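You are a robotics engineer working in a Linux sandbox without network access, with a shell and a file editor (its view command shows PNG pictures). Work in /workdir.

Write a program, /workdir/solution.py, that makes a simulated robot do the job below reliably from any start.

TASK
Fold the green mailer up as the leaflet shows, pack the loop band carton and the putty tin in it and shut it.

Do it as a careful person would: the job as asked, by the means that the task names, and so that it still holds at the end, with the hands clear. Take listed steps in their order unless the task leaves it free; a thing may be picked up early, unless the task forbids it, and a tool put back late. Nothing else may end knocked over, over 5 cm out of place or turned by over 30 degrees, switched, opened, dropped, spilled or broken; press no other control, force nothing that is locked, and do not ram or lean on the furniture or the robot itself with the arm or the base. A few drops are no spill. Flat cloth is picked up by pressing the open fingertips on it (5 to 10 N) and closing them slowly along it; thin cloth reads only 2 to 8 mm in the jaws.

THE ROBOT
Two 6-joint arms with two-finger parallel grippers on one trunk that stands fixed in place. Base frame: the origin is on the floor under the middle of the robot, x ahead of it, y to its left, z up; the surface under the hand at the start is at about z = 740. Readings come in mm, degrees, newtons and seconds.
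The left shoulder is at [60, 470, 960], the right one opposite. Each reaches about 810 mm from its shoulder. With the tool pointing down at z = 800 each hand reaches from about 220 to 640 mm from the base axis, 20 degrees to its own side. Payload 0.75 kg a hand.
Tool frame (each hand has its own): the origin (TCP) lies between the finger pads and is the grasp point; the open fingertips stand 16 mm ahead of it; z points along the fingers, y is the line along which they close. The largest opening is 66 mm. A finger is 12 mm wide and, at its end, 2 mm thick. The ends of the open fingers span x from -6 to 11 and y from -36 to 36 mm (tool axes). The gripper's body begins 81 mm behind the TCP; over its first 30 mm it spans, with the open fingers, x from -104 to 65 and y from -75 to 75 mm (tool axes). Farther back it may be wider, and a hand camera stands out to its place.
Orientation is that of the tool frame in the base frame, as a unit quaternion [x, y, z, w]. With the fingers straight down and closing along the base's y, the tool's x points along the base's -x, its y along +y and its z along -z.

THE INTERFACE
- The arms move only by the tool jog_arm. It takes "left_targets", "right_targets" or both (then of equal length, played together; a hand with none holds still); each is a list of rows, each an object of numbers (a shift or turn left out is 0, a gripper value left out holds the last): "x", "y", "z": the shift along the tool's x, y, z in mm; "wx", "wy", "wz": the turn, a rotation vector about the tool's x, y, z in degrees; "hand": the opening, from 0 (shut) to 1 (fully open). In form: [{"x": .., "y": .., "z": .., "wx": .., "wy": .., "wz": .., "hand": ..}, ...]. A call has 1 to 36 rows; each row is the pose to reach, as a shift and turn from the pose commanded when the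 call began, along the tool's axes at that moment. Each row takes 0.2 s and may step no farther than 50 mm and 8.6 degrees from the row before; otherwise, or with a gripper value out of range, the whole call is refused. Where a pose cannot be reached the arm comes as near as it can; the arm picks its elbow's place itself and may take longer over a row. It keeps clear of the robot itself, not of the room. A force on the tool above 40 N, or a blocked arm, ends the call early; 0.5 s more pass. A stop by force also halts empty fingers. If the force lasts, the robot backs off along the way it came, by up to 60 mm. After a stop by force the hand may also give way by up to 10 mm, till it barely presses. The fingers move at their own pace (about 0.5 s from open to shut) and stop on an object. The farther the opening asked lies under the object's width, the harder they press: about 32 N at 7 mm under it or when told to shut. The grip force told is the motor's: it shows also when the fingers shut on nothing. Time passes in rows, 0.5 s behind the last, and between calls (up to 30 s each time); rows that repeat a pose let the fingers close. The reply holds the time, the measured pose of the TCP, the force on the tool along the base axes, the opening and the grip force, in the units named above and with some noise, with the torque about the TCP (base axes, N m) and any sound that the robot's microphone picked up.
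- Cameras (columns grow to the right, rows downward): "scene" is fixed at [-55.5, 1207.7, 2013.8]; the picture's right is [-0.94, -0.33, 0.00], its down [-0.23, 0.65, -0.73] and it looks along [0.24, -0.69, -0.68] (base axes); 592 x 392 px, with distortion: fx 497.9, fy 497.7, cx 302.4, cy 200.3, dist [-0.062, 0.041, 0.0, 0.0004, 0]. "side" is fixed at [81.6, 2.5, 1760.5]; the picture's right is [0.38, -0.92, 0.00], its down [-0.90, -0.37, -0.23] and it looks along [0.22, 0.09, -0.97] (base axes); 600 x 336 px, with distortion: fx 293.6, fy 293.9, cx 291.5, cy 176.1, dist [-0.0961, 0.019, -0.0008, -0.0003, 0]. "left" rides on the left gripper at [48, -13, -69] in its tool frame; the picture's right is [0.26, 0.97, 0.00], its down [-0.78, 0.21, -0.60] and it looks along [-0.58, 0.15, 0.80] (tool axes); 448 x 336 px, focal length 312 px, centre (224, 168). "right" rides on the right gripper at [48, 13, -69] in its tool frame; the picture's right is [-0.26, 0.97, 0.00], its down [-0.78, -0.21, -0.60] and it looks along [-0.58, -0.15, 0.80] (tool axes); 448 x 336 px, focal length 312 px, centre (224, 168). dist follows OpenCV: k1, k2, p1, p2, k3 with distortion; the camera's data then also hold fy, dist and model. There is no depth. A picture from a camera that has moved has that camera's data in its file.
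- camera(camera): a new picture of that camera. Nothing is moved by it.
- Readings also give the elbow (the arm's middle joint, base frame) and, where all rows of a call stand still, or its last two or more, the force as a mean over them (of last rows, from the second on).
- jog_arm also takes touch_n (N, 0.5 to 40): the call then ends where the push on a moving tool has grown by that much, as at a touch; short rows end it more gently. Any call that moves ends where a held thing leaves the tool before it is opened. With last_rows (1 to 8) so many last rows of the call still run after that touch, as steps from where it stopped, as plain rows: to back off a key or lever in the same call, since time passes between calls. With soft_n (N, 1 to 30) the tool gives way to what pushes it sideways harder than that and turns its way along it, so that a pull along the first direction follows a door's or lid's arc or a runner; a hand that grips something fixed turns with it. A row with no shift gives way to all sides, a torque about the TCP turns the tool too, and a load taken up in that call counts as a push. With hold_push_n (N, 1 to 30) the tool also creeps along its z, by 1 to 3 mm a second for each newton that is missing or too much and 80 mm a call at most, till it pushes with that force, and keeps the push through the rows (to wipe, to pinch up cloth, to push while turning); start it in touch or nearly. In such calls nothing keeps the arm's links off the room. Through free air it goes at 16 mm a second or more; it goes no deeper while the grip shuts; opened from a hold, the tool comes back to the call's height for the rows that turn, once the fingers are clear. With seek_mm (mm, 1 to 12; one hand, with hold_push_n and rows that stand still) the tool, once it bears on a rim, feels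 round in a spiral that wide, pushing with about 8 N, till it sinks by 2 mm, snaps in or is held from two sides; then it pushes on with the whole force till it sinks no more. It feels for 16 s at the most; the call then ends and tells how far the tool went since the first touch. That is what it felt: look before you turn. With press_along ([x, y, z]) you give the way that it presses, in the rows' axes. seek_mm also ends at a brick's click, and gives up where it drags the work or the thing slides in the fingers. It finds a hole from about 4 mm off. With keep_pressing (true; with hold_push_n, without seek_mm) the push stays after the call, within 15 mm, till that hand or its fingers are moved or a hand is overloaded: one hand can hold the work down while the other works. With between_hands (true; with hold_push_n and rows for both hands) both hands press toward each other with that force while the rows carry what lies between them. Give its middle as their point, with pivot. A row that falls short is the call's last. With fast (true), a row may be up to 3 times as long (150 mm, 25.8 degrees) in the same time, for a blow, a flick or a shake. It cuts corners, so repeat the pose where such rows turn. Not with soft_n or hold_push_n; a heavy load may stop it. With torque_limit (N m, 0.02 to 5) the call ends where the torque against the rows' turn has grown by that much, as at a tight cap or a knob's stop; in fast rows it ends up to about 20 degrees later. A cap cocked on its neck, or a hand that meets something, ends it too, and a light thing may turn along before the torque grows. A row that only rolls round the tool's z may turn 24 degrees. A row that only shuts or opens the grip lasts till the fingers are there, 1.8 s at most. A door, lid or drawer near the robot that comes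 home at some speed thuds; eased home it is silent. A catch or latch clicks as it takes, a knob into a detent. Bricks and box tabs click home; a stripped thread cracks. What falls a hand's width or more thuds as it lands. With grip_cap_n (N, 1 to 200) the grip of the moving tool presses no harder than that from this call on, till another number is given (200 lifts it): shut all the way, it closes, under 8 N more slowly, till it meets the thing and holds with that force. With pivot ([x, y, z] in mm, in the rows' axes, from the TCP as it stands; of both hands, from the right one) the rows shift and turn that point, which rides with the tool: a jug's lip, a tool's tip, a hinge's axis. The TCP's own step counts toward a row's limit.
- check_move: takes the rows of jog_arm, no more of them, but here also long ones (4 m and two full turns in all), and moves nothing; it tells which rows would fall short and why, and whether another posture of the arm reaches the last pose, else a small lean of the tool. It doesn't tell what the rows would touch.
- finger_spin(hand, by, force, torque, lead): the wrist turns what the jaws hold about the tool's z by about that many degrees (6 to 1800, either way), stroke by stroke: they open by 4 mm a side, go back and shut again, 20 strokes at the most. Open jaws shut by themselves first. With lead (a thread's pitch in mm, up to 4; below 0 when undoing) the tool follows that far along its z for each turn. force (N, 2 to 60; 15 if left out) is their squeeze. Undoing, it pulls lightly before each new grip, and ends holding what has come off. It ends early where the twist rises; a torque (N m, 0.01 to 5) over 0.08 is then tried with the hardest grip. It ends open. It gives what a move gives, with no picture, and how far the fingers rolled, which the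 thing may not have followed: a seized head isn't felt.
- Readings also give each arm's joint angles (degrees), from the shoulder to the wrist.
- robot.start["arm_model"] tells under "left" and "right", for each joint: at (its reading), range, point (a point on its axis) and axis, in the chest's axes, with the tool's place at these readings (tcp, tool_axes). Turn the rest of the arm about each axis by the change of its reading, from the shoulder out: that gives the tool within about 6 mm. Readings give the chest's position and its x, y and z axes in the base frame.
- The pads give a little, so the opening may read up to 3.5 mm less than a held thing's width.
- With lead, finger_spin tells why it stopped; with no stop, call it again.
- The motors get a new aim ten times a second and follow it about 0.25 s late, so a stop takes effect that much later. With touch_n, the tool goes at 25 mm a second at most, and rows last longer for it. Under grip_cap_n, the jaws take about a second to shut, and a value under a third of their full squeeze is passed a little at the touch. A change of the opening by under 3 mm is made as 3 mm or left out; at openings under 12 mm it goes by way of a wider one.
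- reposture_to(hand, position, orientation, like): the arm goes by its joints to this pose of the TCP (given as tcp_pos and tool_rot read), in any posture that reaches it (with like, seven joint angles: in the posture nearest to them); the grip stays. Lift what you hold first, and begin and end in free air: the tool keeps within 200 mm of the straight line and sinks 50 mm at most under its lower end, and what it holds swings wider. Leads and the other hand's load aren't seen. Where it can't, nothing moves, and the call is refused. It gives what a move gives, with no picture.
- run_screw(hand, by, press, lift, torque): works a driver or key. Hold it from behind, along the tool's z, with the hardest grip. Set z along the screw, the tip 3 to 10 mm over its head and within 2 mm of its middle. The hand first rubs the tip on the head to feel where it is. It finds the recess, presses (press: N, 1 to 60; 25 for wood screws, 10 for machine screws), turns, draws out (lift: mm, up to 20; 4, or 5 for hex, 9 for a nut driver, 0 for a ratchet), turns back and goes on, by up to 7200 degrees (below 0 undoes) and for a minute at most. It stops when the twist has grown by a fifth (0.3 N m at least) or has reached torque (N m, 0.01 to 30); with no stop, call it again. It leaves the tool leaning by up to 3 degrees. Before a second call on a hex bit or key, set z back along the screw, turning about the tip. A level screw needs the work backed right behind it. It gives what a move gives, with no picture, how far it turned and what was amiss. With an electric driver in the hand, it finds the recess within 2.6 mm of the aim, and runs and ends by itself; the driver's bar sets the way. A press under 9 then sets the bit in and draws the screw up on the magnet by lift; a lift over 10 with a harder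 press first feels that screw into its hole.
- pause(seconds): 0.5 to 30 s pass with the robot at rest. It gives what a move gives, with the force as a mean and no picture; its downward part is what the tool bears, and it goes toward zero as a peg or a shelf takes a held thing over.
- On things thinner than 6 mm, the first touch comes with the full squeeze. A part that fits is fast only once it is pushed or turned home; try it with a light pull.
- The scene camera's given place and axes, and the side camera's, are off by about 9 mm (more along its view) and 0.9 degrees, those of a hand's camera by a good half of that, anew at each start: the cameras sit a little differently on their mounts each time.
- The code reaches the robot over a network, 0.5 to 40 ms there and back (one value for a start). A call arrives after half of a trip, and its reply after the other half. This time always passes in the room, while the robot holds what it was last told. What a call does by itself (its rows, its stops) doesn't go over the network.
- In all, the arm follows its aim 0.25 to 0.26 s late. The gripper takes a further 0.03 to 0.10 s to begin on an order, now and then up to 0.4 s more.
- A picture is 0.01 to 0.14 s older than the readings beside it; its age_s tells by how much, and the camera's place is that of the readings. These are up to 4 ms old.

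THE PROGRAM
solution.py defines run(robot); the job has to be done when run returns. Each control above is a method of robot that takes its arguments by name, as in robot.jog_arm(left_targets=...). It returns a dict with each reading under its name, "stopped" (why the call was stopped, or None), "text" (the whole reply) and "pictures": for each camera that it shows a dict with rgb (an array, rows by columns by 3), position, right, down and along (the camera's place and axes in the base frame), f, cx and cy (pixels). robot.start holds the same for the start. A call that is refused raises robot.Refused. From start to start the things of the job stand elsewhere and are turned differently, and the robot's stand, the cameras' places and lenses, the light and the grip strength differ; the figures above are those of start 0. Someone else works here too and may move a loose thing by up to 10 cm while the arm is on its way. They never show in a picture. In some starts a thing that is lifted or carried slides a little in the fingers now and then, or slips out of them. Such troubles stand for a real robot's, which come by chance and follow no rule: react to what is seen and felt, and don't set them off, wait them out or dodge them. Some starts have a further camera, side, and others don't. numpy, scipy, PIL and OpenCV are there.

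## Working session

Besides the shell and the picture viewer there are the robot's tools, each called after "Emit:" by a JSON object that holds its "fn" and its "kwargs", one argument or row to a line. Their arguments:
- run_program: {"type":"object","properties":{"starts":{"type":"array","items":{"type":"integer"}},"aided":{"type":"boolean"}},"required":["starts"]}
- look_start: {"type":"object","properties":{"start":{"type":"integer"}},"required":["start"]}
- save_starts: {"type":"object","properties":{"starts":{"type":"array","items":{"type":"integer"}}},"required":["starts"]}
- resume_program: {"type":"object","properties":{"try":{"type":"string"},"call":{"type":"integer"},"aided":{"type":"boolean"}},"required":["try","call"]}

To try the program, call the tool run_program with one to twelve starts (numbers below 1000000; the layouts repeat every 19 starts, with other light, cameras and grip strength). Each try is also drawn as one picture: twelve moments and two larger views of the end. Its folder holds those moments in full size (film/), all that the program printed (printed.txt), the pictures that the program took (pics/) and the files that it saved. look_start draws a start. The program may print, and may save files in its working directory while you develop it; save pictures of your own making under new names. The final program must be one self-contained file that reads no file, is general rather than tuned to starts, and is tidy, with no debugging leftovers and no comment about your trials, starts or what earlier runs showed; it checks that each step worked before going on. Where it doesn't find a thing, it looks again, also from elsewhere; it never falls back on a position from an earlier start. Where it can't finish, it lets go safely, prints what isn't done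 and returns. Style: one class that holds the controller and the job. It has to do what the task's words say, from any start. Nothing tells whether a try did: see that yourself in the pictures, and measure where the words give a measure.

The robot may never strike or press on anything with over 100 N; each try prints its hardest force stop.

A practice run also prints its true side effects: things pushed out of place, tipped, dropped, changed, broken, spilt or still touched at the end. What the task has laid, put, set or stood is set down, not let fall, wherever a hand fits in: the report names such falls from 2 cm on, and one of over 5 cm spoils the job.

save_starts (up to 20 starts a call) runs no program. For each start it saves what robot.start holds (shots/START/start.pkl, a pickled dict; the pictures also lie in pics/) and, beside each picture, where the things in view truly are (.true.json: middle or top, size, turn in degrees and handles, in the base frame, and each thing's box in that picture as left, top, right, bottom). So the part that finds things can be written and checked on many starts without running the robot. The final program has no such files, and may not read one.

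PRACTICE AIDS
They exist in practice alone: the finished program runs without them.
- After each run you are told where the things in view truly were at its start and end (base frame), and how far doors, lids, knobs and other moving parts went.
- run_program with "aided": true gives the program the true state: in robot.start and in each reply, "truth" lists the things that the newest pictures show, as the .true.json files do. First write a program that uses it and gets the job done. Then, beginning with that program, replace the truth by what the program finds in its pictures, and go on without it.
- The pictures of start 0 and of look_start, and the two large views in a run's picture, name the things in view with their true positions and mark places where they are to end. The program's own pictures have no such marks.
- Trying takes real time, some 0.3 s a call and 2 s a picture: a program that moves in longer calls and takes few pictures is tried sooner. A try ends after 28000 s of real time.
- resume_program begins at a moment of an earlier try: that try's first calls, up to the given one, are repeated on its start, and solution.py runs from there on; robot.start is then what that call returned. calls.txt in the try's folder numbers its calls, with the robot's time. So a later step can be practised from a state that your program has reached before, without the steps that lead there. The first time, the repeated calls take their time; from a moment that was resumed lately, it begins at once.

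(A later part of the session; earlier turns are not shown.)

View /workdir/dev/all_scene.png

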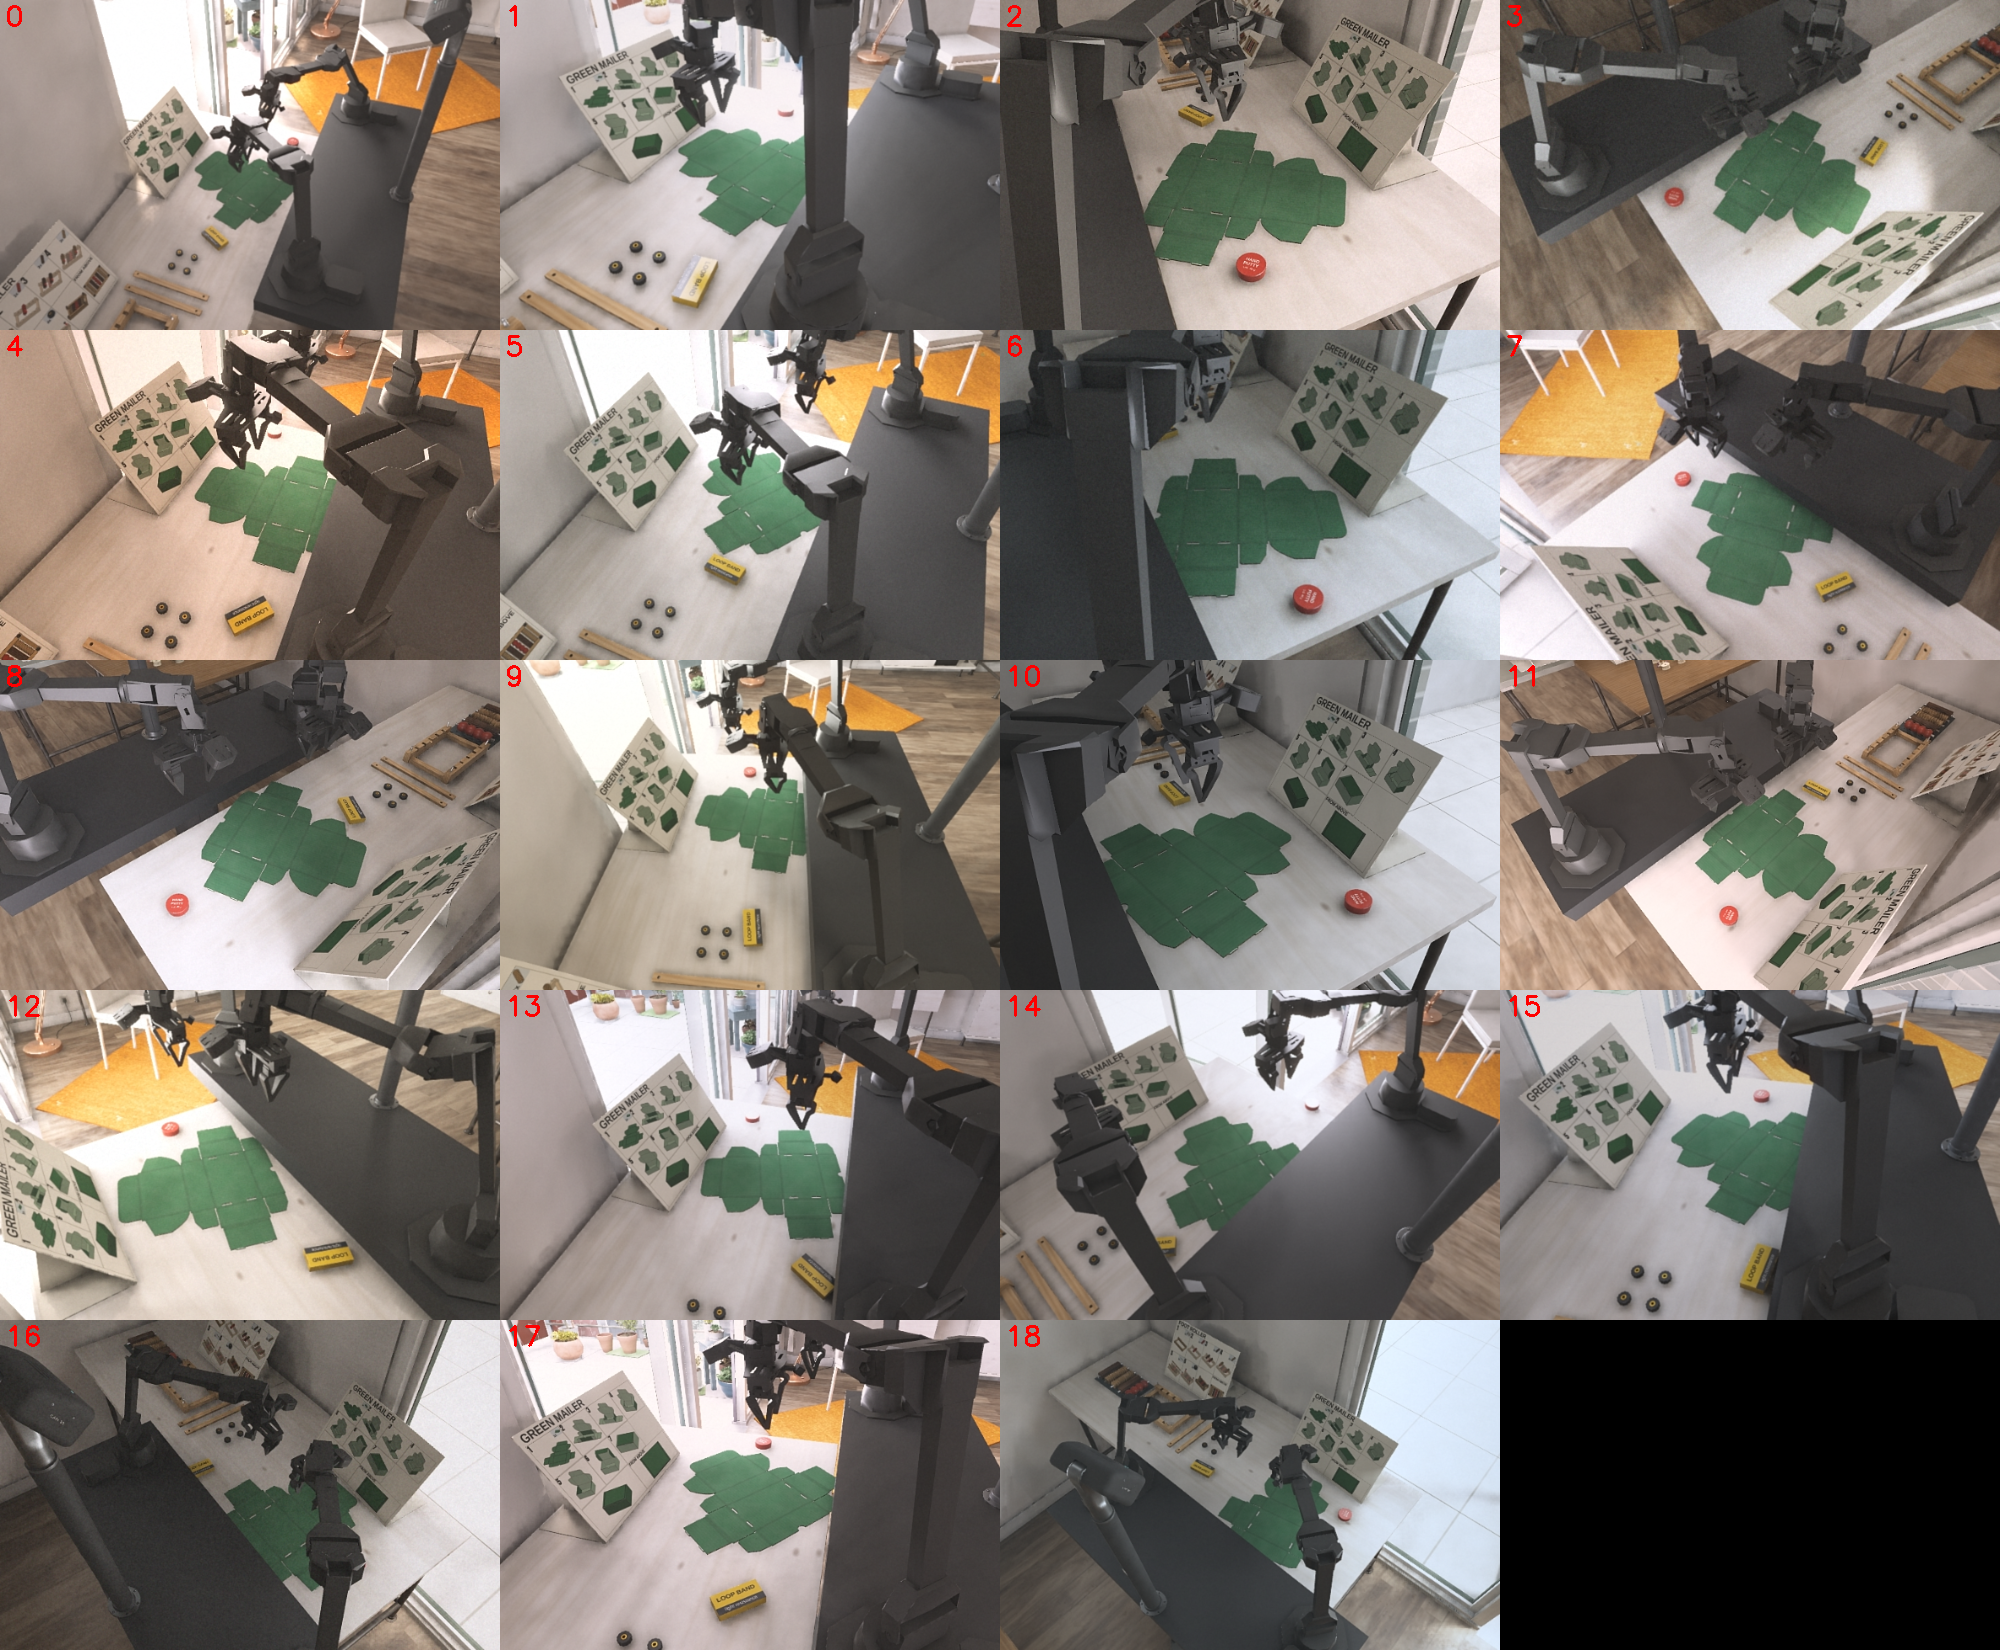

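View /workdir/dev/all_side.png

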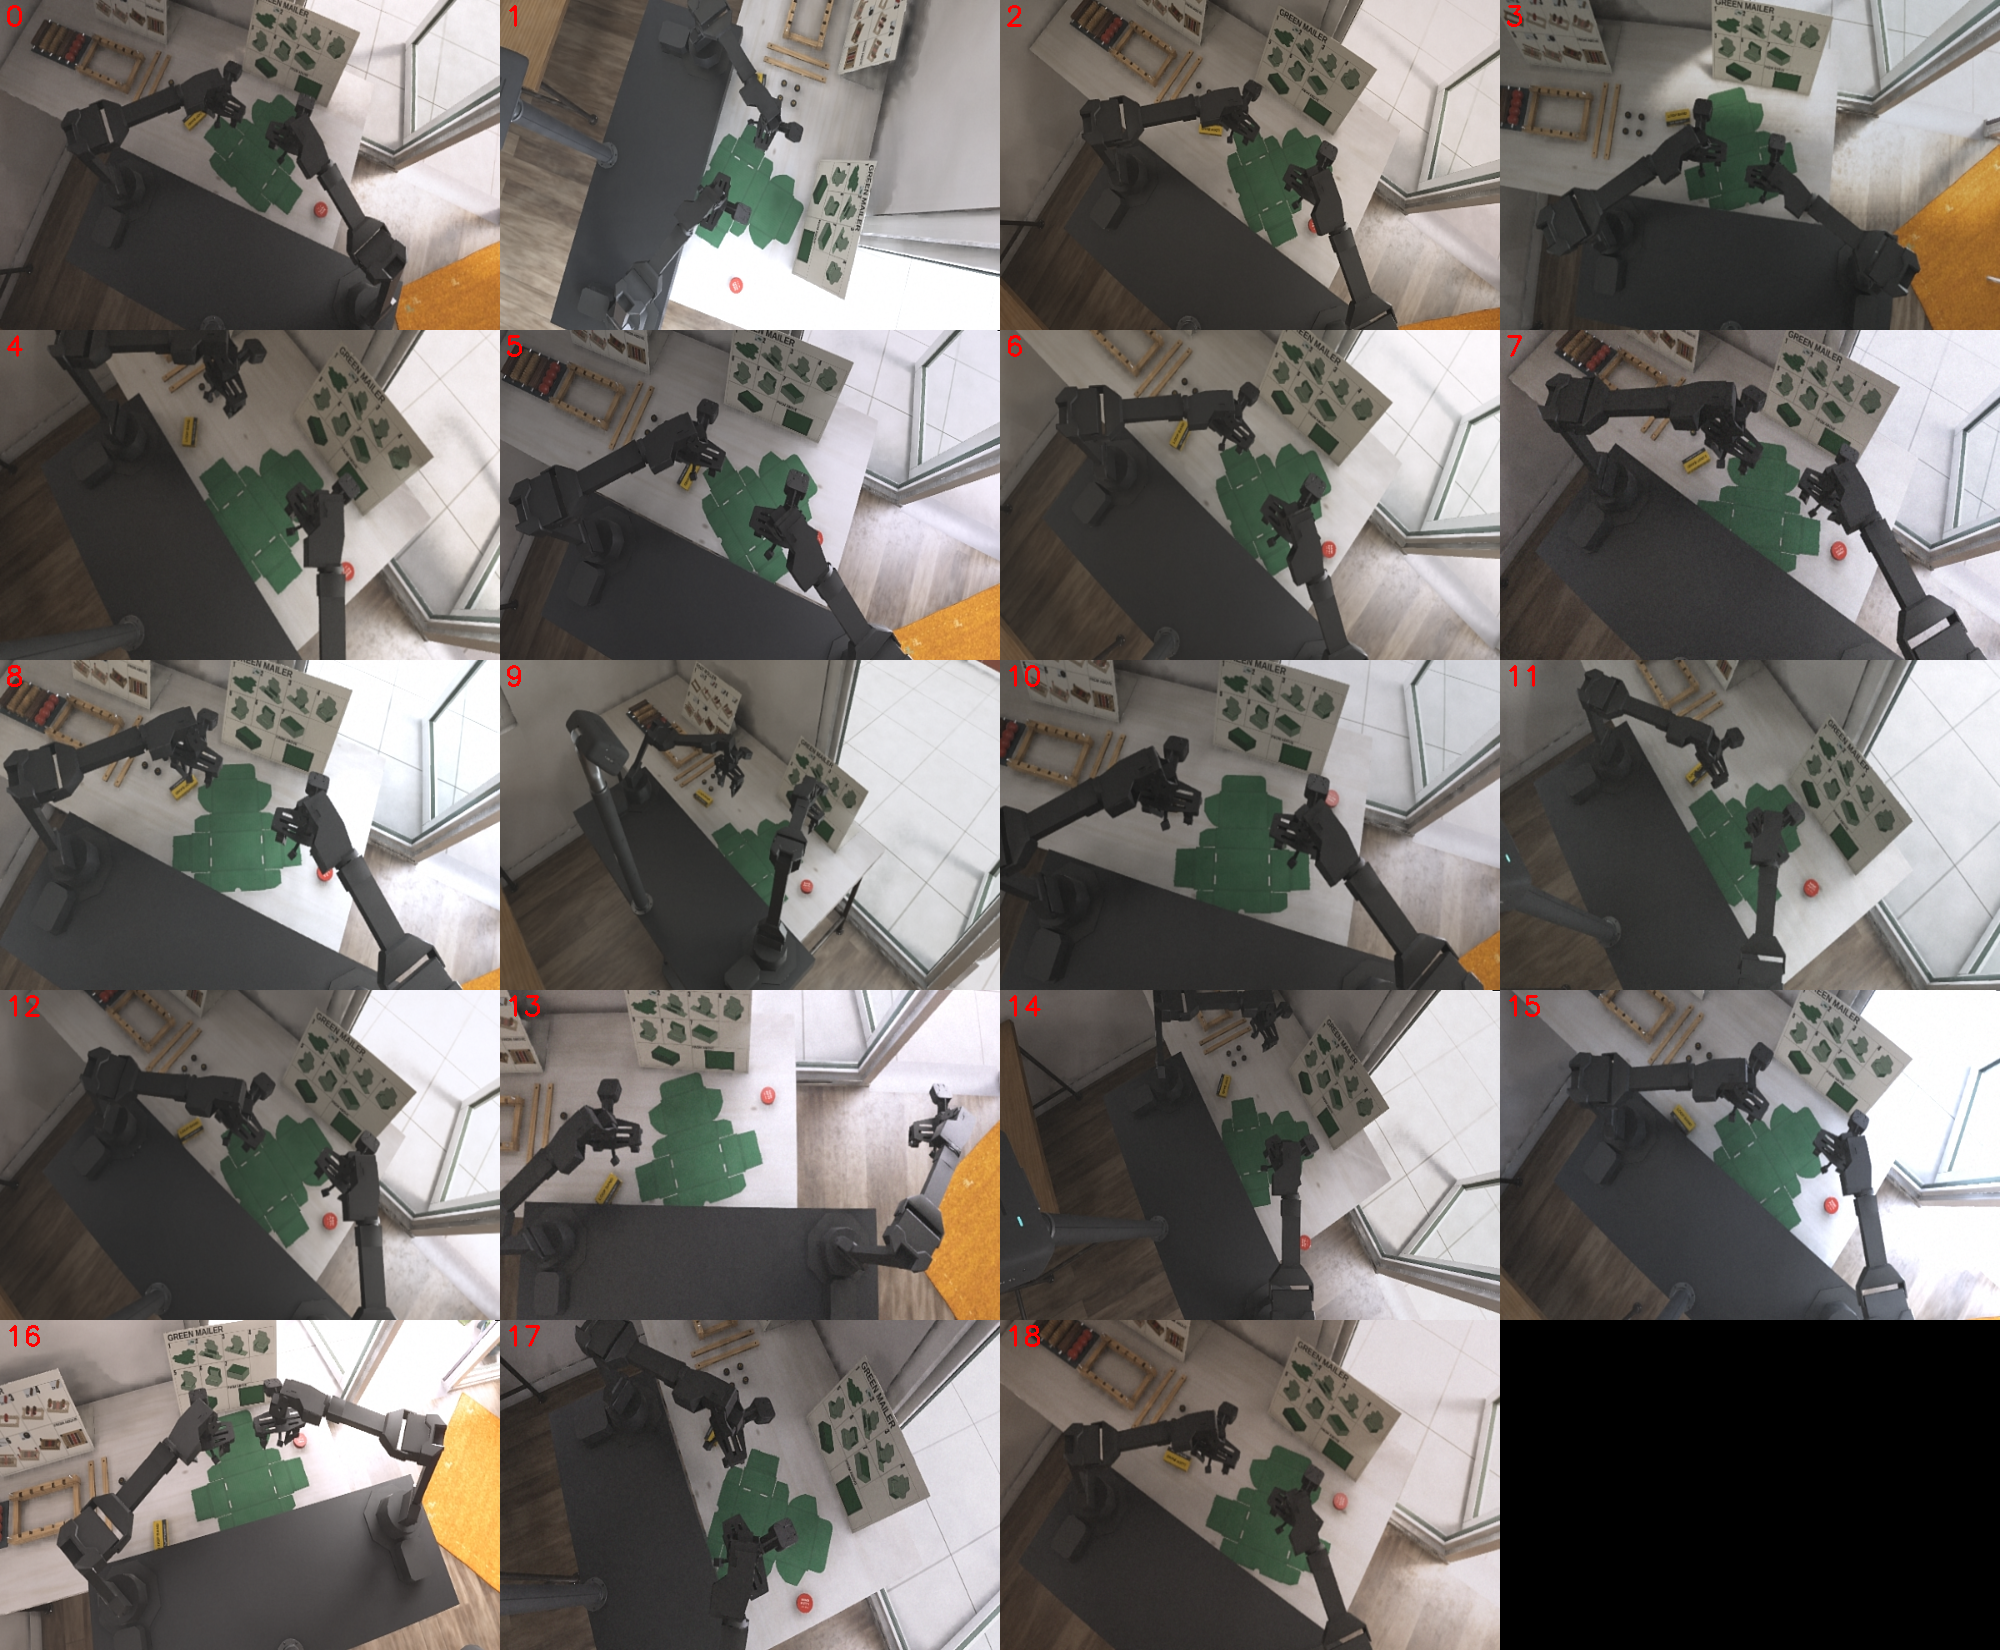

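```bash
cd /workdir && python3 -c "
import pickle,cv2,numpy as np
d=pickle.load(open('shots/2/start.pkl','rb'))
im=d['pictures']['scene']['rgb'][:,:,::-1]
cv2.imwrite('dev/a.png',cv2.resize(im[0:360,150:560],None,fx=3,fy=3,interpolation=cv2.INTER_CUBIC))
"
cat > solution.py <<'EOF'
import numpy as np
from scipy.spatial.transform import Rotation as Rot
import pickle

def run(robot):
    s = robot.start
    print([m for m in dir(robot) if not m.startswith('_')])
    st = {}
    cmd = {h: (np.array(s[h+'_tcp_pos']), Rot.from_quat(s[h+'_tool_rot'])) for h in ('left','right')}
    def rows(h, p, R, n, g=None):
        p0, R0 = cmd[h]
        d = R0.inv().apply(np.array(p)-p0); w = (R0.inv()*R).as_rotvec(degrees=True)
        out=[]
        for i in range(1,n+1):
            a=i/n
            r=dict(zip(('x','y','z','wx','wy','wz'), map(float,list(d*a)+list(w*a))))
            if g is not None: r['hand']=g
            out.append(r)
        cmd[h]=(np.array(p,float),R)
        return out
    D = Rot.from_quat([0,1,0,0])
    def go(h,p,R,n=15,g=None):
        r = robot.jog_arm(**{h+'_targets': rows(h,p,R,n,g)})
        print('cmd',h,p,R.as_quat().round(3)); print(r['text']); print(list(r.keys()), list(r.get('pictures',{})))
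        return r
    go('left',[350,350,1000],D)
    go('right',[470,-40,960],Rot.from_euler('y',-10,degrees=True)*D)
    r=robot.camera(camera='right'); print(r['text'])
    go('right',[560,-100,900],Rot.from_euler('y',-10,degrees=True)*D)
    r=robot.camera(camera='right')
    go('right',[560,0,900],Rot.from_euler('y',-10,degrees=True)*D)
    r=robot.camera(camera='right')
    go('right',[600,0,980],Rot.from_euler('y',-10,degrees=True)*D)
    r=robot.camera(camera='right')
    go('right',[600,-100,980],Rot.from_euler('y',-10,degrees=True)*D)
    r=robot.camera(camera='right')
    go('right',[350,-350,1000],D)
    r=robot.camera(camera='side')
    r=robot.camera(camera='scene')
EOF
```

```text
(no output)
```

View /workdir/dev/a.png

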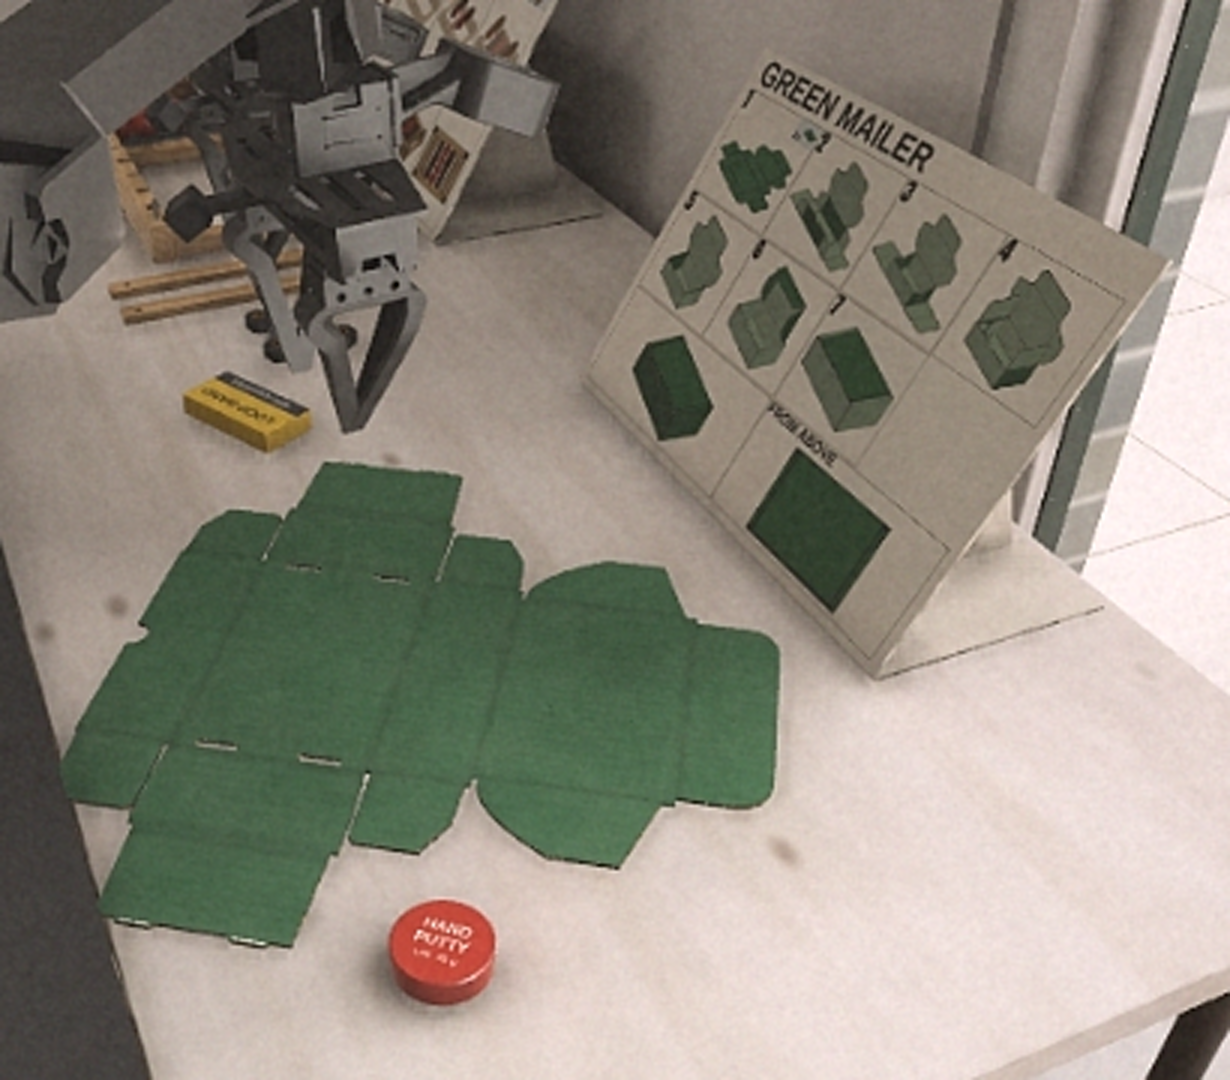

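Emit:
{"fn": "run_program", "kwargs": {
  "starts": [0]
}}

```text
start 0: the program ran to its end; ended at 19 s after 14 calls; force stops 0; side effects: none; picture: runs/002_start0/film.png
truly, at the start (base frame, mm): green mailer middle [348.0, 68.0, 741.0], turned -107.0 degrees; loop band carton middle [416.0, 370.0, 749.0], turned 153.0 degrees; green mailer inside top [352.0, 67.0, 743.0], turned -107.0 degrees; putty tin middle [296.0, -256.0, 749.0], turned 154.0 degrees; green mailer left outer wall middle [386.0, 193.0, 741.0], turned to 0.0 degrees (shut 90.0, open 0.0); green mailer left wall top middle [396.0, 226.0, 741.0], turned to 0.0 degrees (shut 90.0, open 0.0); green mailer left front ear middle [296.0, 212.0, 741.0], turned to -0.0 degrees (shut 90.0, open 0.0); green mailer left inner wall middle [406.0, 259.0, 741.0], turned to 0.0 degrees (shut 90.0, open 0.0); green mailer left back ear middle [471.0, 159.0, 741.0], turned to 0.0 degrees (shut 90.0, open 0.0); green mailer right outer wall middle [311.0, -56.0, 741.0], turned to 0.0 degrees (shut 90.0, open 0.0); green mailer right back ear middle [401.0, -76.0, 741.0], turned to 0.0 degrees (shut 90.0, open 0.0); green mailer right wall top middle [301.0, -90.0, 741.0], turned to 0.0 degrees (shut 90.0, open 0.0); green mailer front wall middle [259.0, 95.0, 741.0], turned to 0.0 degrees (shut 90.0, open 0.0); green mailer right inner wall middle [291.0, -123.0, 741.0], turned to 0.0 degrees (shut 90.0, open 0.0); green mailer back wall middle [438.0, 41.0, 741.0], turned to -0.0 degrees (shut 90.0, open 0.0); green mailer right front ear middle [225.0, -23.0, 741.0], turned to -0.0 degrees (shut 90.0, open 0.0)
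truly, at the end (base frame, mm): green mailer middle [348.0, 68.0, 741.0], turned -107.0 degrees; loop band carton middle [416.0, 370.0, 749.0], turned 153.0 degrees; green mailer inside top [352.0, 67.0, 743.0], turned -107.0 degrees; putty tin middle [296.0, -256.0, 749.0], turned 154.0 degrees; green mailer left inner wall middle [406.0, 259.0, 741.0], turned to 0.0 degrees (shut 90.0, open 0.0); green mailer left wall top middle [396.0, 226.0, 741.0], turned to 0.0 degrees (shut 90.0, open 0.0); green mailer left front ear middle [296.0, 212.0, 741.0], turned to -0.0 degrees (shut 90.0, open 0.0); thumb nut middle [450.0, 475.0, 747.0], turned 180.0 degrees; green mailer left outer wall middle [386.0, 193.0, 741.0], turned to 0.0 degrees (shut 90.0, open 0.0); thumb nut middle [510.0, 475.0, 747.0], turned 180.0 degrees; thumb nut middle [450.0, 535.0, 747.0], turned 180.0 degrees; green mailer left back ear middle [471.0, 159.0, 741.0], turned to 0.0 degrees (shut 90.0, open 0.0); thumb nut middle [510.0, 535.0, 747.0], turned 180.0 degrees; green mailer right inner wall middle [291.0, -123.0, 741.0], turned to 0.0 degrees (shut 90.0, open 0.0); green mailer front wall middle [259.0, 95.0, 741.0], turned to 0.0 degrees (shut 90.0, open 0.0); cover rail middle [480.0, 604.0, 744.0], turned 0.0 degrees
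truly, parts that move: green mailer left outer wall turns from 90 (shut) to 0 (open) degrees: 0 at the start, 0 to 0 on the way, 0 at the end; green mailer left wall top turns from 90 (shut) to 0 (open) degrees: 0 at the start, 0 to 0 on the way, 0 at the end; green mailer left front ear turns from 90 (shut) to 0 (open) degrees: -0 at the start, -0 to -0 on the way, -0 at the end; green mailer left inner wall turns from 90 (shut) to 0 (open) degrees: 0 at the start, 0 to 0 on the way, 0 at the end; green mailer left back ear turns from 90 (shut) to 0 (open) degrees: 0 at the start, 0 to 0 on the way, 0 at the end; green mailer right outer wall turns from 90 (shut) to 0 (open) degrees: 0 at the start, 0 to 0 on the way, 0 at the end; green mailer right back ear turns from 90 (shut) to 0 (open) degrees: 0 at the start, 0 to 0 on the way, 0 at the end; green mailer right wall top turns from 90 (shut) to 0 (open) degrees: 0 at the start, 0 to 0 on the way, 0 at the end
ctures'] []
cmd right [600, -100, 980] [0.    0.996 0.    0.087]
t: 15.3
left_tcp_pos: [348.3, 349.6, 996.4]
left_tool_rot: [-0.002, 1.0, 0.0, -0.006]
left_ft_force: [5.9, -3.1, 1.3]
left_wrist_torque: [0.15, 0.13, 0.0]
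left_gripper_width: 65.9
left_finger_force: 0.0
left_joint angles: [22.5, -6.9, 0.0, 110.2, 0.3, 77.5, 22.6]
left_elbow: [81.0, 461.1, 1265.1]
right_tcp_pos: [534.3, -183.4, 908.8]
right_tool_rot: [0.001, 0.997, -0.001, 0.078]
right_ft_force: [17.7, 11.1, 0.5]
right_wrist_torque: [-0.25, 0.23, -0.02]
right_gripper_width: 65.9
right_finger_force: 0.0
right_joint angles: [32.9, 38.3, 0.0, 61.7, -5.1, 72.6, 34.1]
right_elbow: [255.0, -344.1, 1158.0]
right joints allow a turn about the tool's z of: [140.0, -210.0]
chest position: [0.1, 0.0, 959.9]
chest axes: [[1.0, 0.0, 0.0], [0.0, 1.0, 0.0], [0.0, 0.0, 1.0]]
['stopped', 'text', 't', 'left_tcp_pos', 'left_tool_rot', 'left_ft_force', 'left_wrist_torque', 'left_gripper_width', 'left_finger_force', 'left_joint angles', 'left_elbow', 'right_tcp_pos', 'right_tool_rot', 'right_ft_force', 'right_wrist_torque', 'right_gripper_width', 'right_finger_force', 'right_joint angles', 'right_elbow', "right joints allow a turn about the tool's z of", 'chest position', 'chest axes', 'pictures'] []
cmd right [350, -350, 1000] [0. 1. 0. 0.]
t: 18.9
left_tcp_pos: [348.2, 349.6, 996.5]
left_tool_rot: [-0.002, 1.0, -0.001, -0.006]
left_ft_force: [5.7, -2.4, 0.1]
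left_wrist_torque: [0.09, 0.11, 0.03]
left_gripper_width: 65.9
left_finger_force: 0.0
left_joint angles: [22.5, -7.0, 0.0, 110.2, 0.4, 77.4, 22.6]
left_elbow: [81.0, 461.1, 1265.1]
right_tcp_pos: [285.1, -433.5, 937.3]
right_tool_rot: [0.001, 1.0, 0.01, 0.006]
right_ft_force: [6.4, 1.8, -0.9]
right_wrist_torque: [-0.01, -0.32, 0.04]
right_gripper_width: 65.9
right_finger_force: 0.0
right_joint angles: [8.3, -20.1, 0.0, 134.8, 1.1, 64.6, 7.9]
right_elbow: [12.9, -477.0, 1262.2]
right joints allow a turn about the tool's z of: [160.0, -180.0]
chest position: [0.1, 0.0, 959.9]
chest axes: [[1.0, 0.0, 0.0], [0.0, 1.0, 0.0], [0.0, 0.0, 1.0]]
['stopped', 'text', 't', 'left_tcp_pos', 'left_tool_rot', 'left_ft_force', 'left_wrist_torque', 'left_gripper_width', 'left_finger_force', 'left_joint angles', 'left_elbow', 'right_tcp_pos', 'right_tool_rot', 'right_ft_force', 'right_wrist_torque', 'right_gripper_width', 'right_finger_force', 'right_joint angles', 'right_elbow', "right joints allow a turn about the tool's z of", 'chest position', 'chest axes', 'pictures'] []
```

```bash
cd /workdir && ls -R runs/002_start0 | head -50; cat runs/002_start0/calls.txt | cut -c1-250; grep -v -E "^left_|^chest|^\['stopped" runs/002_start0/printed.txt | cut -c1-400 | head -70
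```

```text
runs/002_start0:
calls.txt
film
film.png
pics
printed.txt
solution.py

runs/002_start0/film:
00_0s.png
01_0s.png
02_7s.png
03_7s.png
04_7s.png
05_15s.png
06_15s.png
07_19s.png
08_19s.png
09_19s.png
10_19s.png
11_19s.png

runs/002_start0/pics:
000_left.json
000_left.png
000_right.json
000_right.png
000_scene.json
000_scene.png
000_side.json
000_side.png
004_right.json
004_right.png
006_right.json
006_right.png
008_right.json
008_right.png
010_right.json
010_right.png
013_right.json
013_right.png
015_side.json
015_side.png
016_scene.json
016_scene.png
1 3.5 s jog_arm
2 7.2 s jog_arm
3 7.2 s camera
4 10.2 s jog_arm
5 10.2 s camera
6 10.9 s jog_arm
7 10.9 s camera
8 11.8 s jog_arm
9 11.8 s camera
10 15.3 s jog_arm
11 15.3 s camera
12 18.9 s jog_arm
13 18.9 s camera
14 18.9 s camera
['Refused', 'start']
cmd left [350, 350, 1000] [0. 1. 0. 0.]
t: 3.5
right_tcp_pos: [348.1, -50.7, 1021.9]
right_tool_rot: [-0.002, 1.0, -0.007, -0.007]
right_ft_force: [-2.7, -2.8, -1.6]
right_wrist_torque: [-0.03, -0.1, 0.0]
right_gripper_width: 65.9
right_finger_force: 0.0
right_joint angles: [55.4, 33.7, 0.0, 47.6, 0.3, 99.8, 55.2]
right_elbow: [183.0, -292.1, 1176.0]
left joints allow a turn about the tool's z of: [190.0, -150.0]
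cmd right [470, -40, 960] [0.    0.996 0.    0.087]
t: 7.2
right_tcp_pos: [468.2, -38.1, 953.3]
right_tool_rot: [-0.002, 0.997, -0.003, 0.081]
right_ft_force: [8.7, 10.2, 0.3]
right_wrist_torque: [-0.12, 0.19, 0.01]
right_gripper_width: 65.9
right_finger_force: 0.1
right_joint angles: [49.0, 56.4, 0.0, 19.4, -7.3, 98.4, 47.3]
right_elbow: [245.2, -256.0, 1076.9]
right joints allow a turn about the tool's z of: [120.0, -220.0]
taken
cmd right [560, -100, 900] [0.    0.996 0.    0.087]
t: 10.2
right_tcp_pos: [534.4, -83.1, 918.3]
right_tool_rot: [0.0, 0.996, 0.003, 0.087]
right_ft_force: [-7.1, -6.7, 0.5]
right_wrist_torque: [0.07, -0.2, -0.03]
right_gripper_width: 65.9
right_finger_force: 0.1
right_joint angles: [41.3, 61.8, 0.0, 15.5, -6.3, 95.0, 40.2]
right_elbow: [280.1, -276.9, 1049.2]
right hand out of reach, approached as far as the arm can: row 12 (row 12: the arm is stretched; short by 9.0 mm and 0.0 degrees)
right joints allow a turn about the tool's z of: [130.0, -210.0]
cmd right [560, 0, 900] [0.    0.996 0.    0.087]
t: 10.9
right_tcp_pos: [534.6, -82.9, 918.3]
right_tool_rot: [0.0, 0.996, 0.003, 0.087]
right_ft_force: [-7.2, -5.9, 0.1]
right_wrist_torque: [0.14, -0.29, -0.02]
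right_gripper_width: 65.9
right_finger_force: 0.1
right_joint angles: [41.3, 61.9, 0.0, 15.4, -6.3, 94.9, 40.3]
right_elbow: [280.1, -276.9, 1049.2]
right hand out of reach, approached as far as the arm can: row 1 (row 1: the arm is stretched; short by 5.0 mm and 0.0 degrees)
right joints allow a turn about the tool's z of: [130.0, -210.0]
cmd right [600, 0, 980] [0.    0.996 0.    0.087]
t: 11.8
right_tcp_pos: [534.3, -83.3, 919.9]
right_tool_rot: [0.001, 0.996, 0.003, 0.087]
right_ft_force: [-0.1, 0.0, 0.9]
right_wrist_torque: [-0.04, -0.1, -0.04]
right_gripper_width: 65.9
right_finger_force: 0.1
right_joint angles: [41.3, 62.4, 0.0, 14.1, -6.3, 95.8, 40.2]
right_elbow: [280.9, -277.0, 1046.1]
right hand out of reach, approached as far as the arm can: row 2 (row 2: the arm is stretched; short by 7.0 mm and 0.0 degrees)
right joints allow a turn about the tool's z of: [130.0, -210.0]
cmd right [600, -100, 980] [0.    0.996 0.    0.087]
t: 15.3
right_tcp_pos: [534.3, -183.4, 908.8]
right_tool_rot: [0.001, 0.997, -0.001, 0.078]
right_ft_force: [17.7, 11.1, 0.5]
right_wrist_torque: [-0.25, 0.23, -0.02]
right_gripper_width: 65.9
right_finger_force: 0.0
right_joint angles: [32.9, 38.3, 0.0, 61.7, -5.1, 72.6, 34.1]
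right_elbow: [255.0, -344.1, 1158.0]
```

View /workdir/runs/002_start0/film.png

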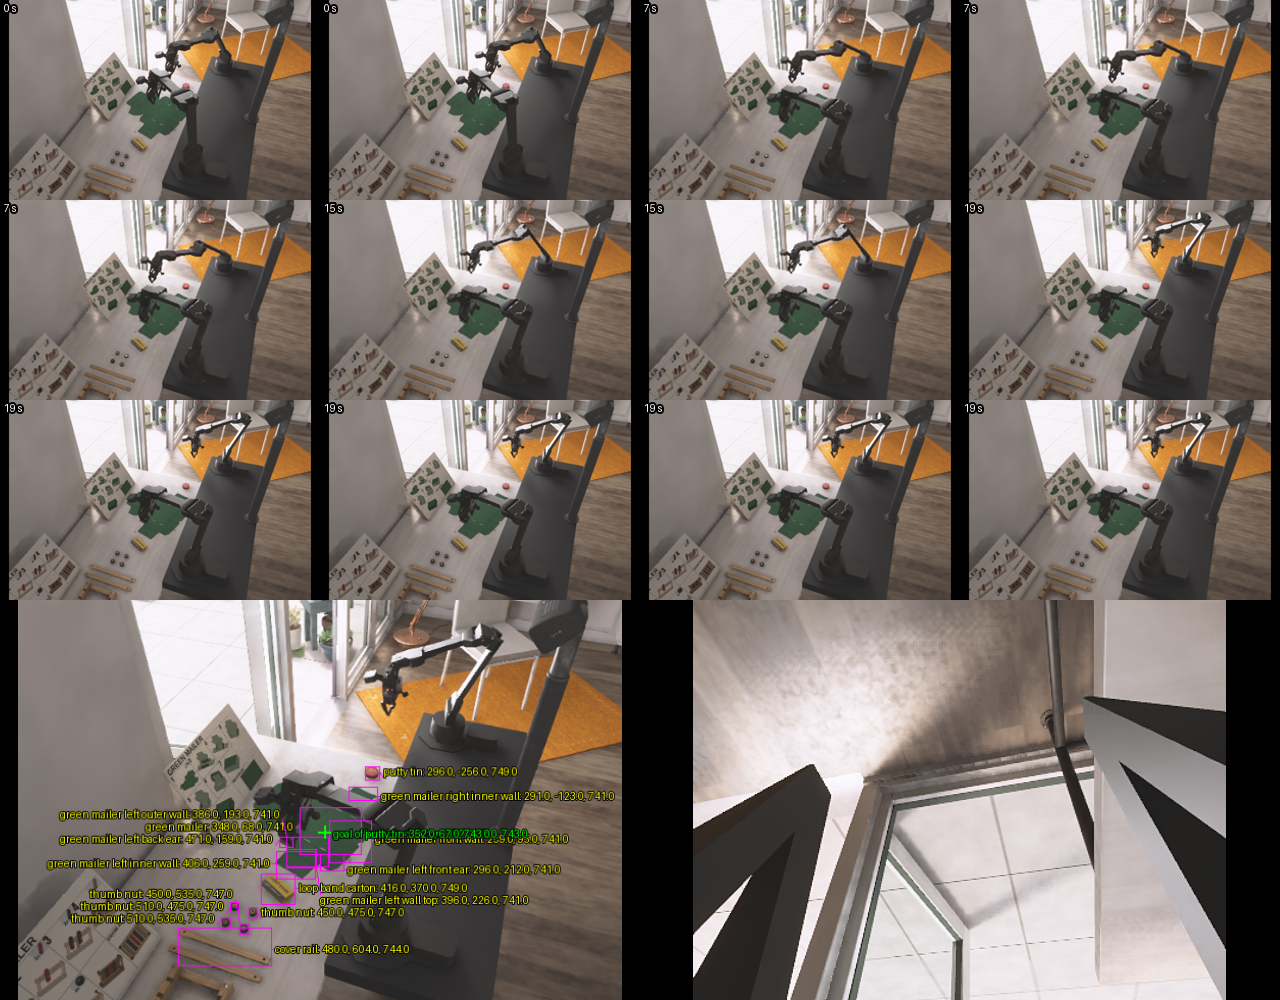

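```bash
cd /workdir && python3 -c "
import cv2,numpy as np
ims=[cv2.imread(f'runs/002_start0/pics/{n}_right.png')[::-1,::-1] for n in ['004','006']]
cv2.imwrite('dev/a.png',cv2.resize(np.hstack(ims),None,fx=2,fy=2,interpolation=cv2.INTER_CUBIC))
"
```

```text
(no output)
```

View /workdir/dev/a.png

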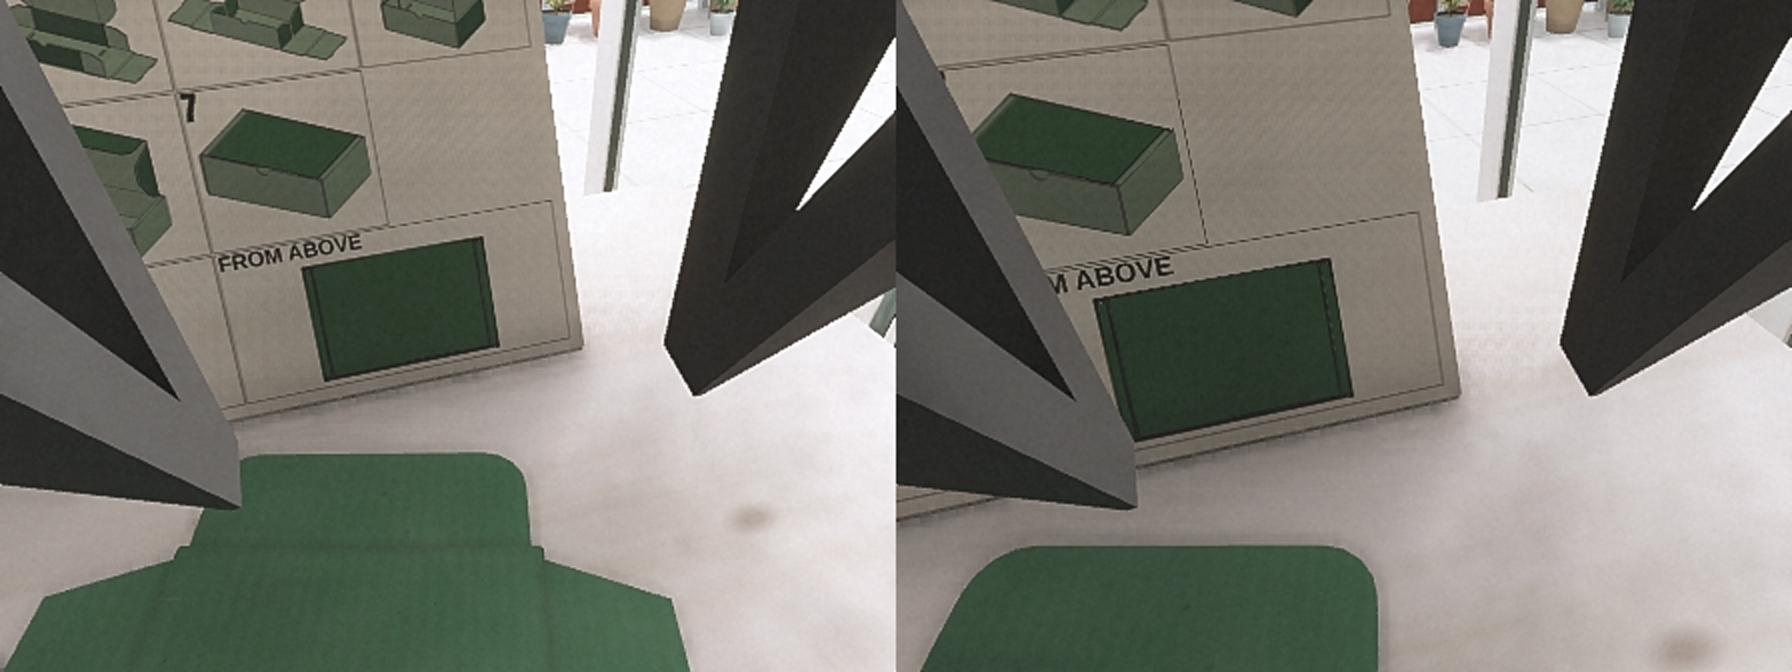

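```bash
cd /workdir && cat > dev/lib.py <<'EOF'
import pickle, json, time
import numpy as np, cv2
from scipy.spatial.transform import Rotation as Rot
HANDS=('left','right')
def unit(v):
    v=np.asarray(v,float); return v/np.linalg.norm(v)
def frame(z,y):
    """tool frame from finger direction z and (rough) closing direction y"""
    z=unit(z); y=np.asarray(y,float); y=unit(y-z*(y@z))
    return Rot.from_matrix(np.column_stack([np.cross(y,z),y,z]))
def rot(axis,deg): return Rot.from_rotvec(unit(axis)*deg,degrees=True)
DOWN=Rot.from_quat([0,1,0,0])
class Dev:
    def __init__(s,robot,cmd=None):
        s.r=robot; s.last=robot.start
        s.cmd={h:s.meas(h) for h in HANDS}
        s.grip={h:None for h in HANDS}
        s.f=open('log.txt','w'); s.rec=[]; s.n=0
    def log(s,*a):
        print(*a,file=s.f,flush=True)
    def meas(s,h):
        return np.array(s.last[h+'_tcp_pos'],float),Rot.from_quat(s.last[h+'_tool_rot'])
    def force(s,h): return np.array(s.last[h+'_ft_force'])
    def keep(s,kind,r,**kw):
        s.n+=1
        d={k:v for k,v in r.items() if k not in('pictures',)}
        d['pictures']={c:{a:b for a,b in p.items()} for c,p in r.get('pictures',{}).items()}
        s.rec.append(dict(kind=kind,n=s.n,reply=d,state={k:v for k,v in s.last.items() if k not in('pictures','text','truth')},cmd={h:(s.cmd[h][0].copy(),s.cmd[h][1].as_quat()) for h in HANDS},**kw))
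    def save(s):
        pickle.dump(s.rec,open('rec.pkl','wb'))
    def move(s,left=None,right=None,step=25,turn=6,hold=0,**kw):
        """paths: lists of (pos,Rot[,grip]); both paths have the same number of waypoints"""
        paths={h:p for h,p in (('left',left),('right',right)) if p is not None}
        for h in paths:
            if isinstance(paths[h],tuple): paths[h]=[paths[h]]
        K=max(len(p) for p in paths.values())
        seq={h:[] for h in paths}; cur={h:s.cmd[h] for h in paths}
        for k in range(K):
            n=1
            for h,p in paths.items():
                w=p[min(k,len(p)-1)]
                n=max(n,np.linalg.norm(np.asarray(w[0])-cur[h][0])/step,np.degrees((cur[h][1].inv()*w[1]).magnitude())/turn)
            n=int(np.ceil(n-1e-6))
            for h,p in paths.items():
                w=p[min(k,len(p)-1)]; p0,R0=cur[h]; rv=(R0.inv()*w[1]).as_rotvec()
                for i in range(1,n+1):
                    seq[h].append((p0+(np.asarray(w[0],float)-p0)*i/n,R0*Rot.from_rotvec(rv*i/n),w[2] if len(w)>2 else None))
                cur[h]=(np.asarray(w[0],float),w[1])
        for h in seq: seq[h]+=[seq[h][-1]]*hold
        N=len(next(iter(seq.values())))
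        for a in range(0,N,36):
            args={}
            for h in seq:
                p0,R0=s.cmd[h]; rows=[]
                for p,R,g in seq[h][a:a+36]:
                    row=dict(zip(('x','y','z','wx','wy','wz'),map(float,list(R0.inv().apply(p-p0))+list((R0.inv()*R).as_rotvec(degrees=True)))))
                    if g is not None: row['hand']=float(g)
                    rows.append(row)
                args[h+'_targets']=rows
            r=s.r.jog_arm(**args,**kw); s.last=r
            extra=[l for l in r['text'].split('\n') if not l.startswith(('t:','left_','right_','chest','left joints allow','right joints allow','truth'))]
            short=any('out of reach' in l or 'short' in l for l in extra)
            for h in seq:
                s.cmd[h]=seq[h][a:a+36][-1][:2]
                if r['stopped'] or short or 'hold_push_n' in kw or 'soft_n' in kw: s.cmd[h]=s.meas(h)
            s.keep('move',r,kw=kw)
            for h in seq:
                s.log(s.n,'t%.1f'%r['t'],h,'aim',np.round(seq[h][a:a+36][-1][0],1),'at',r[h+'_tcp_pos'],'F',r[h+'_ft_force'],'w',r[h+'_gripper_width'],kw or '',r['stopped'] or '',extra or '')
            if r['stopped'] or short: break
        return r
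    def cam(s,c,tag=''):
        r=s.r.camera(camera=c); s.keep('cam',r,tag=tag,cam=c)
        if 'truth' in r:
            s.truth=r['truth']; s.log(s.n,'cam',c,tag,s.tsum(r['truth']))
        return r['pictures'][c]
    def tsum(s,t):
        if isinstance(t,dict): t=t.get('things',t)
        o=[]
        for x in t:
            n=x['name']
            if n=='green mailer': o.append('M %s yaw %s tilt %s'%(x['centre'],x['yaw'],x['tilt']))
            elif 'now' in x: o.append(''.join(w[0] for w in n.split()[2:]).upper()+':%g'%x['now'])
        return ' '.join(sorted(o))
def run(robot):
    d=Dev(robot)
    try: main(d)
    finally: d.save()
EOF
cat > dev/mk.sh <<'EOF'
#!/bin/sh
cd /workdir; cat dev/lib.py "$@" > solution.py; python3 -m py_compile solution.py
EOF
chmod +x dev/mk.sh
cat > dev/e1.py <<'EOF'
def main(d):
    r=d.r.check_move(right_targets=[{'z':10.}]); d.log(r)
    d.move(left=([300,400,1000],DOWN),right=([300,-150,1000],DOWN))
    for p,t,yaw in (([520,-60,1020],-32,10),([520,60,1000],-45,35)):
        R=rot([0,0,1],yaw)*rot([0,1,0],t)*DOWN
        d.move(right=(p,R)); d.cam('right')
    d.move(right=([330,-350,1000],DOWN))
    for p,t,yaw in (([540,100,1020],-32,-25),([560,60,1000],-35,-25)):
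        R=rot([0,0,1],yaw)*rot([0,1,0],t)*DOWN
        d.move(left=(p,R)); d.cam('left')
    d.move(left=([300,400,1000],DOWN))
    d.cam('side'); d.cam('scene')
    # look at the left fingers with the right camera
    d.move(left=([400,60,900],DOWN,0.0),right=([290,-80,960],rot([0,0,1],50)*rot([0,1,0],-40)*DOWN))
    d.cam('right'); d.cam('left')
    d.move(left=([400,60,900],rot([0,0,1],-40)*DOWN,0.4))
    d.cam('right'); d.cam('left')
    d.move(left=([400,60,900],rot([0,0,1],-130)*DOWN,0.4))
    d.cam('right')
EOF
dev/mk.sh dev/e1.py
```

```text
(no output)
```

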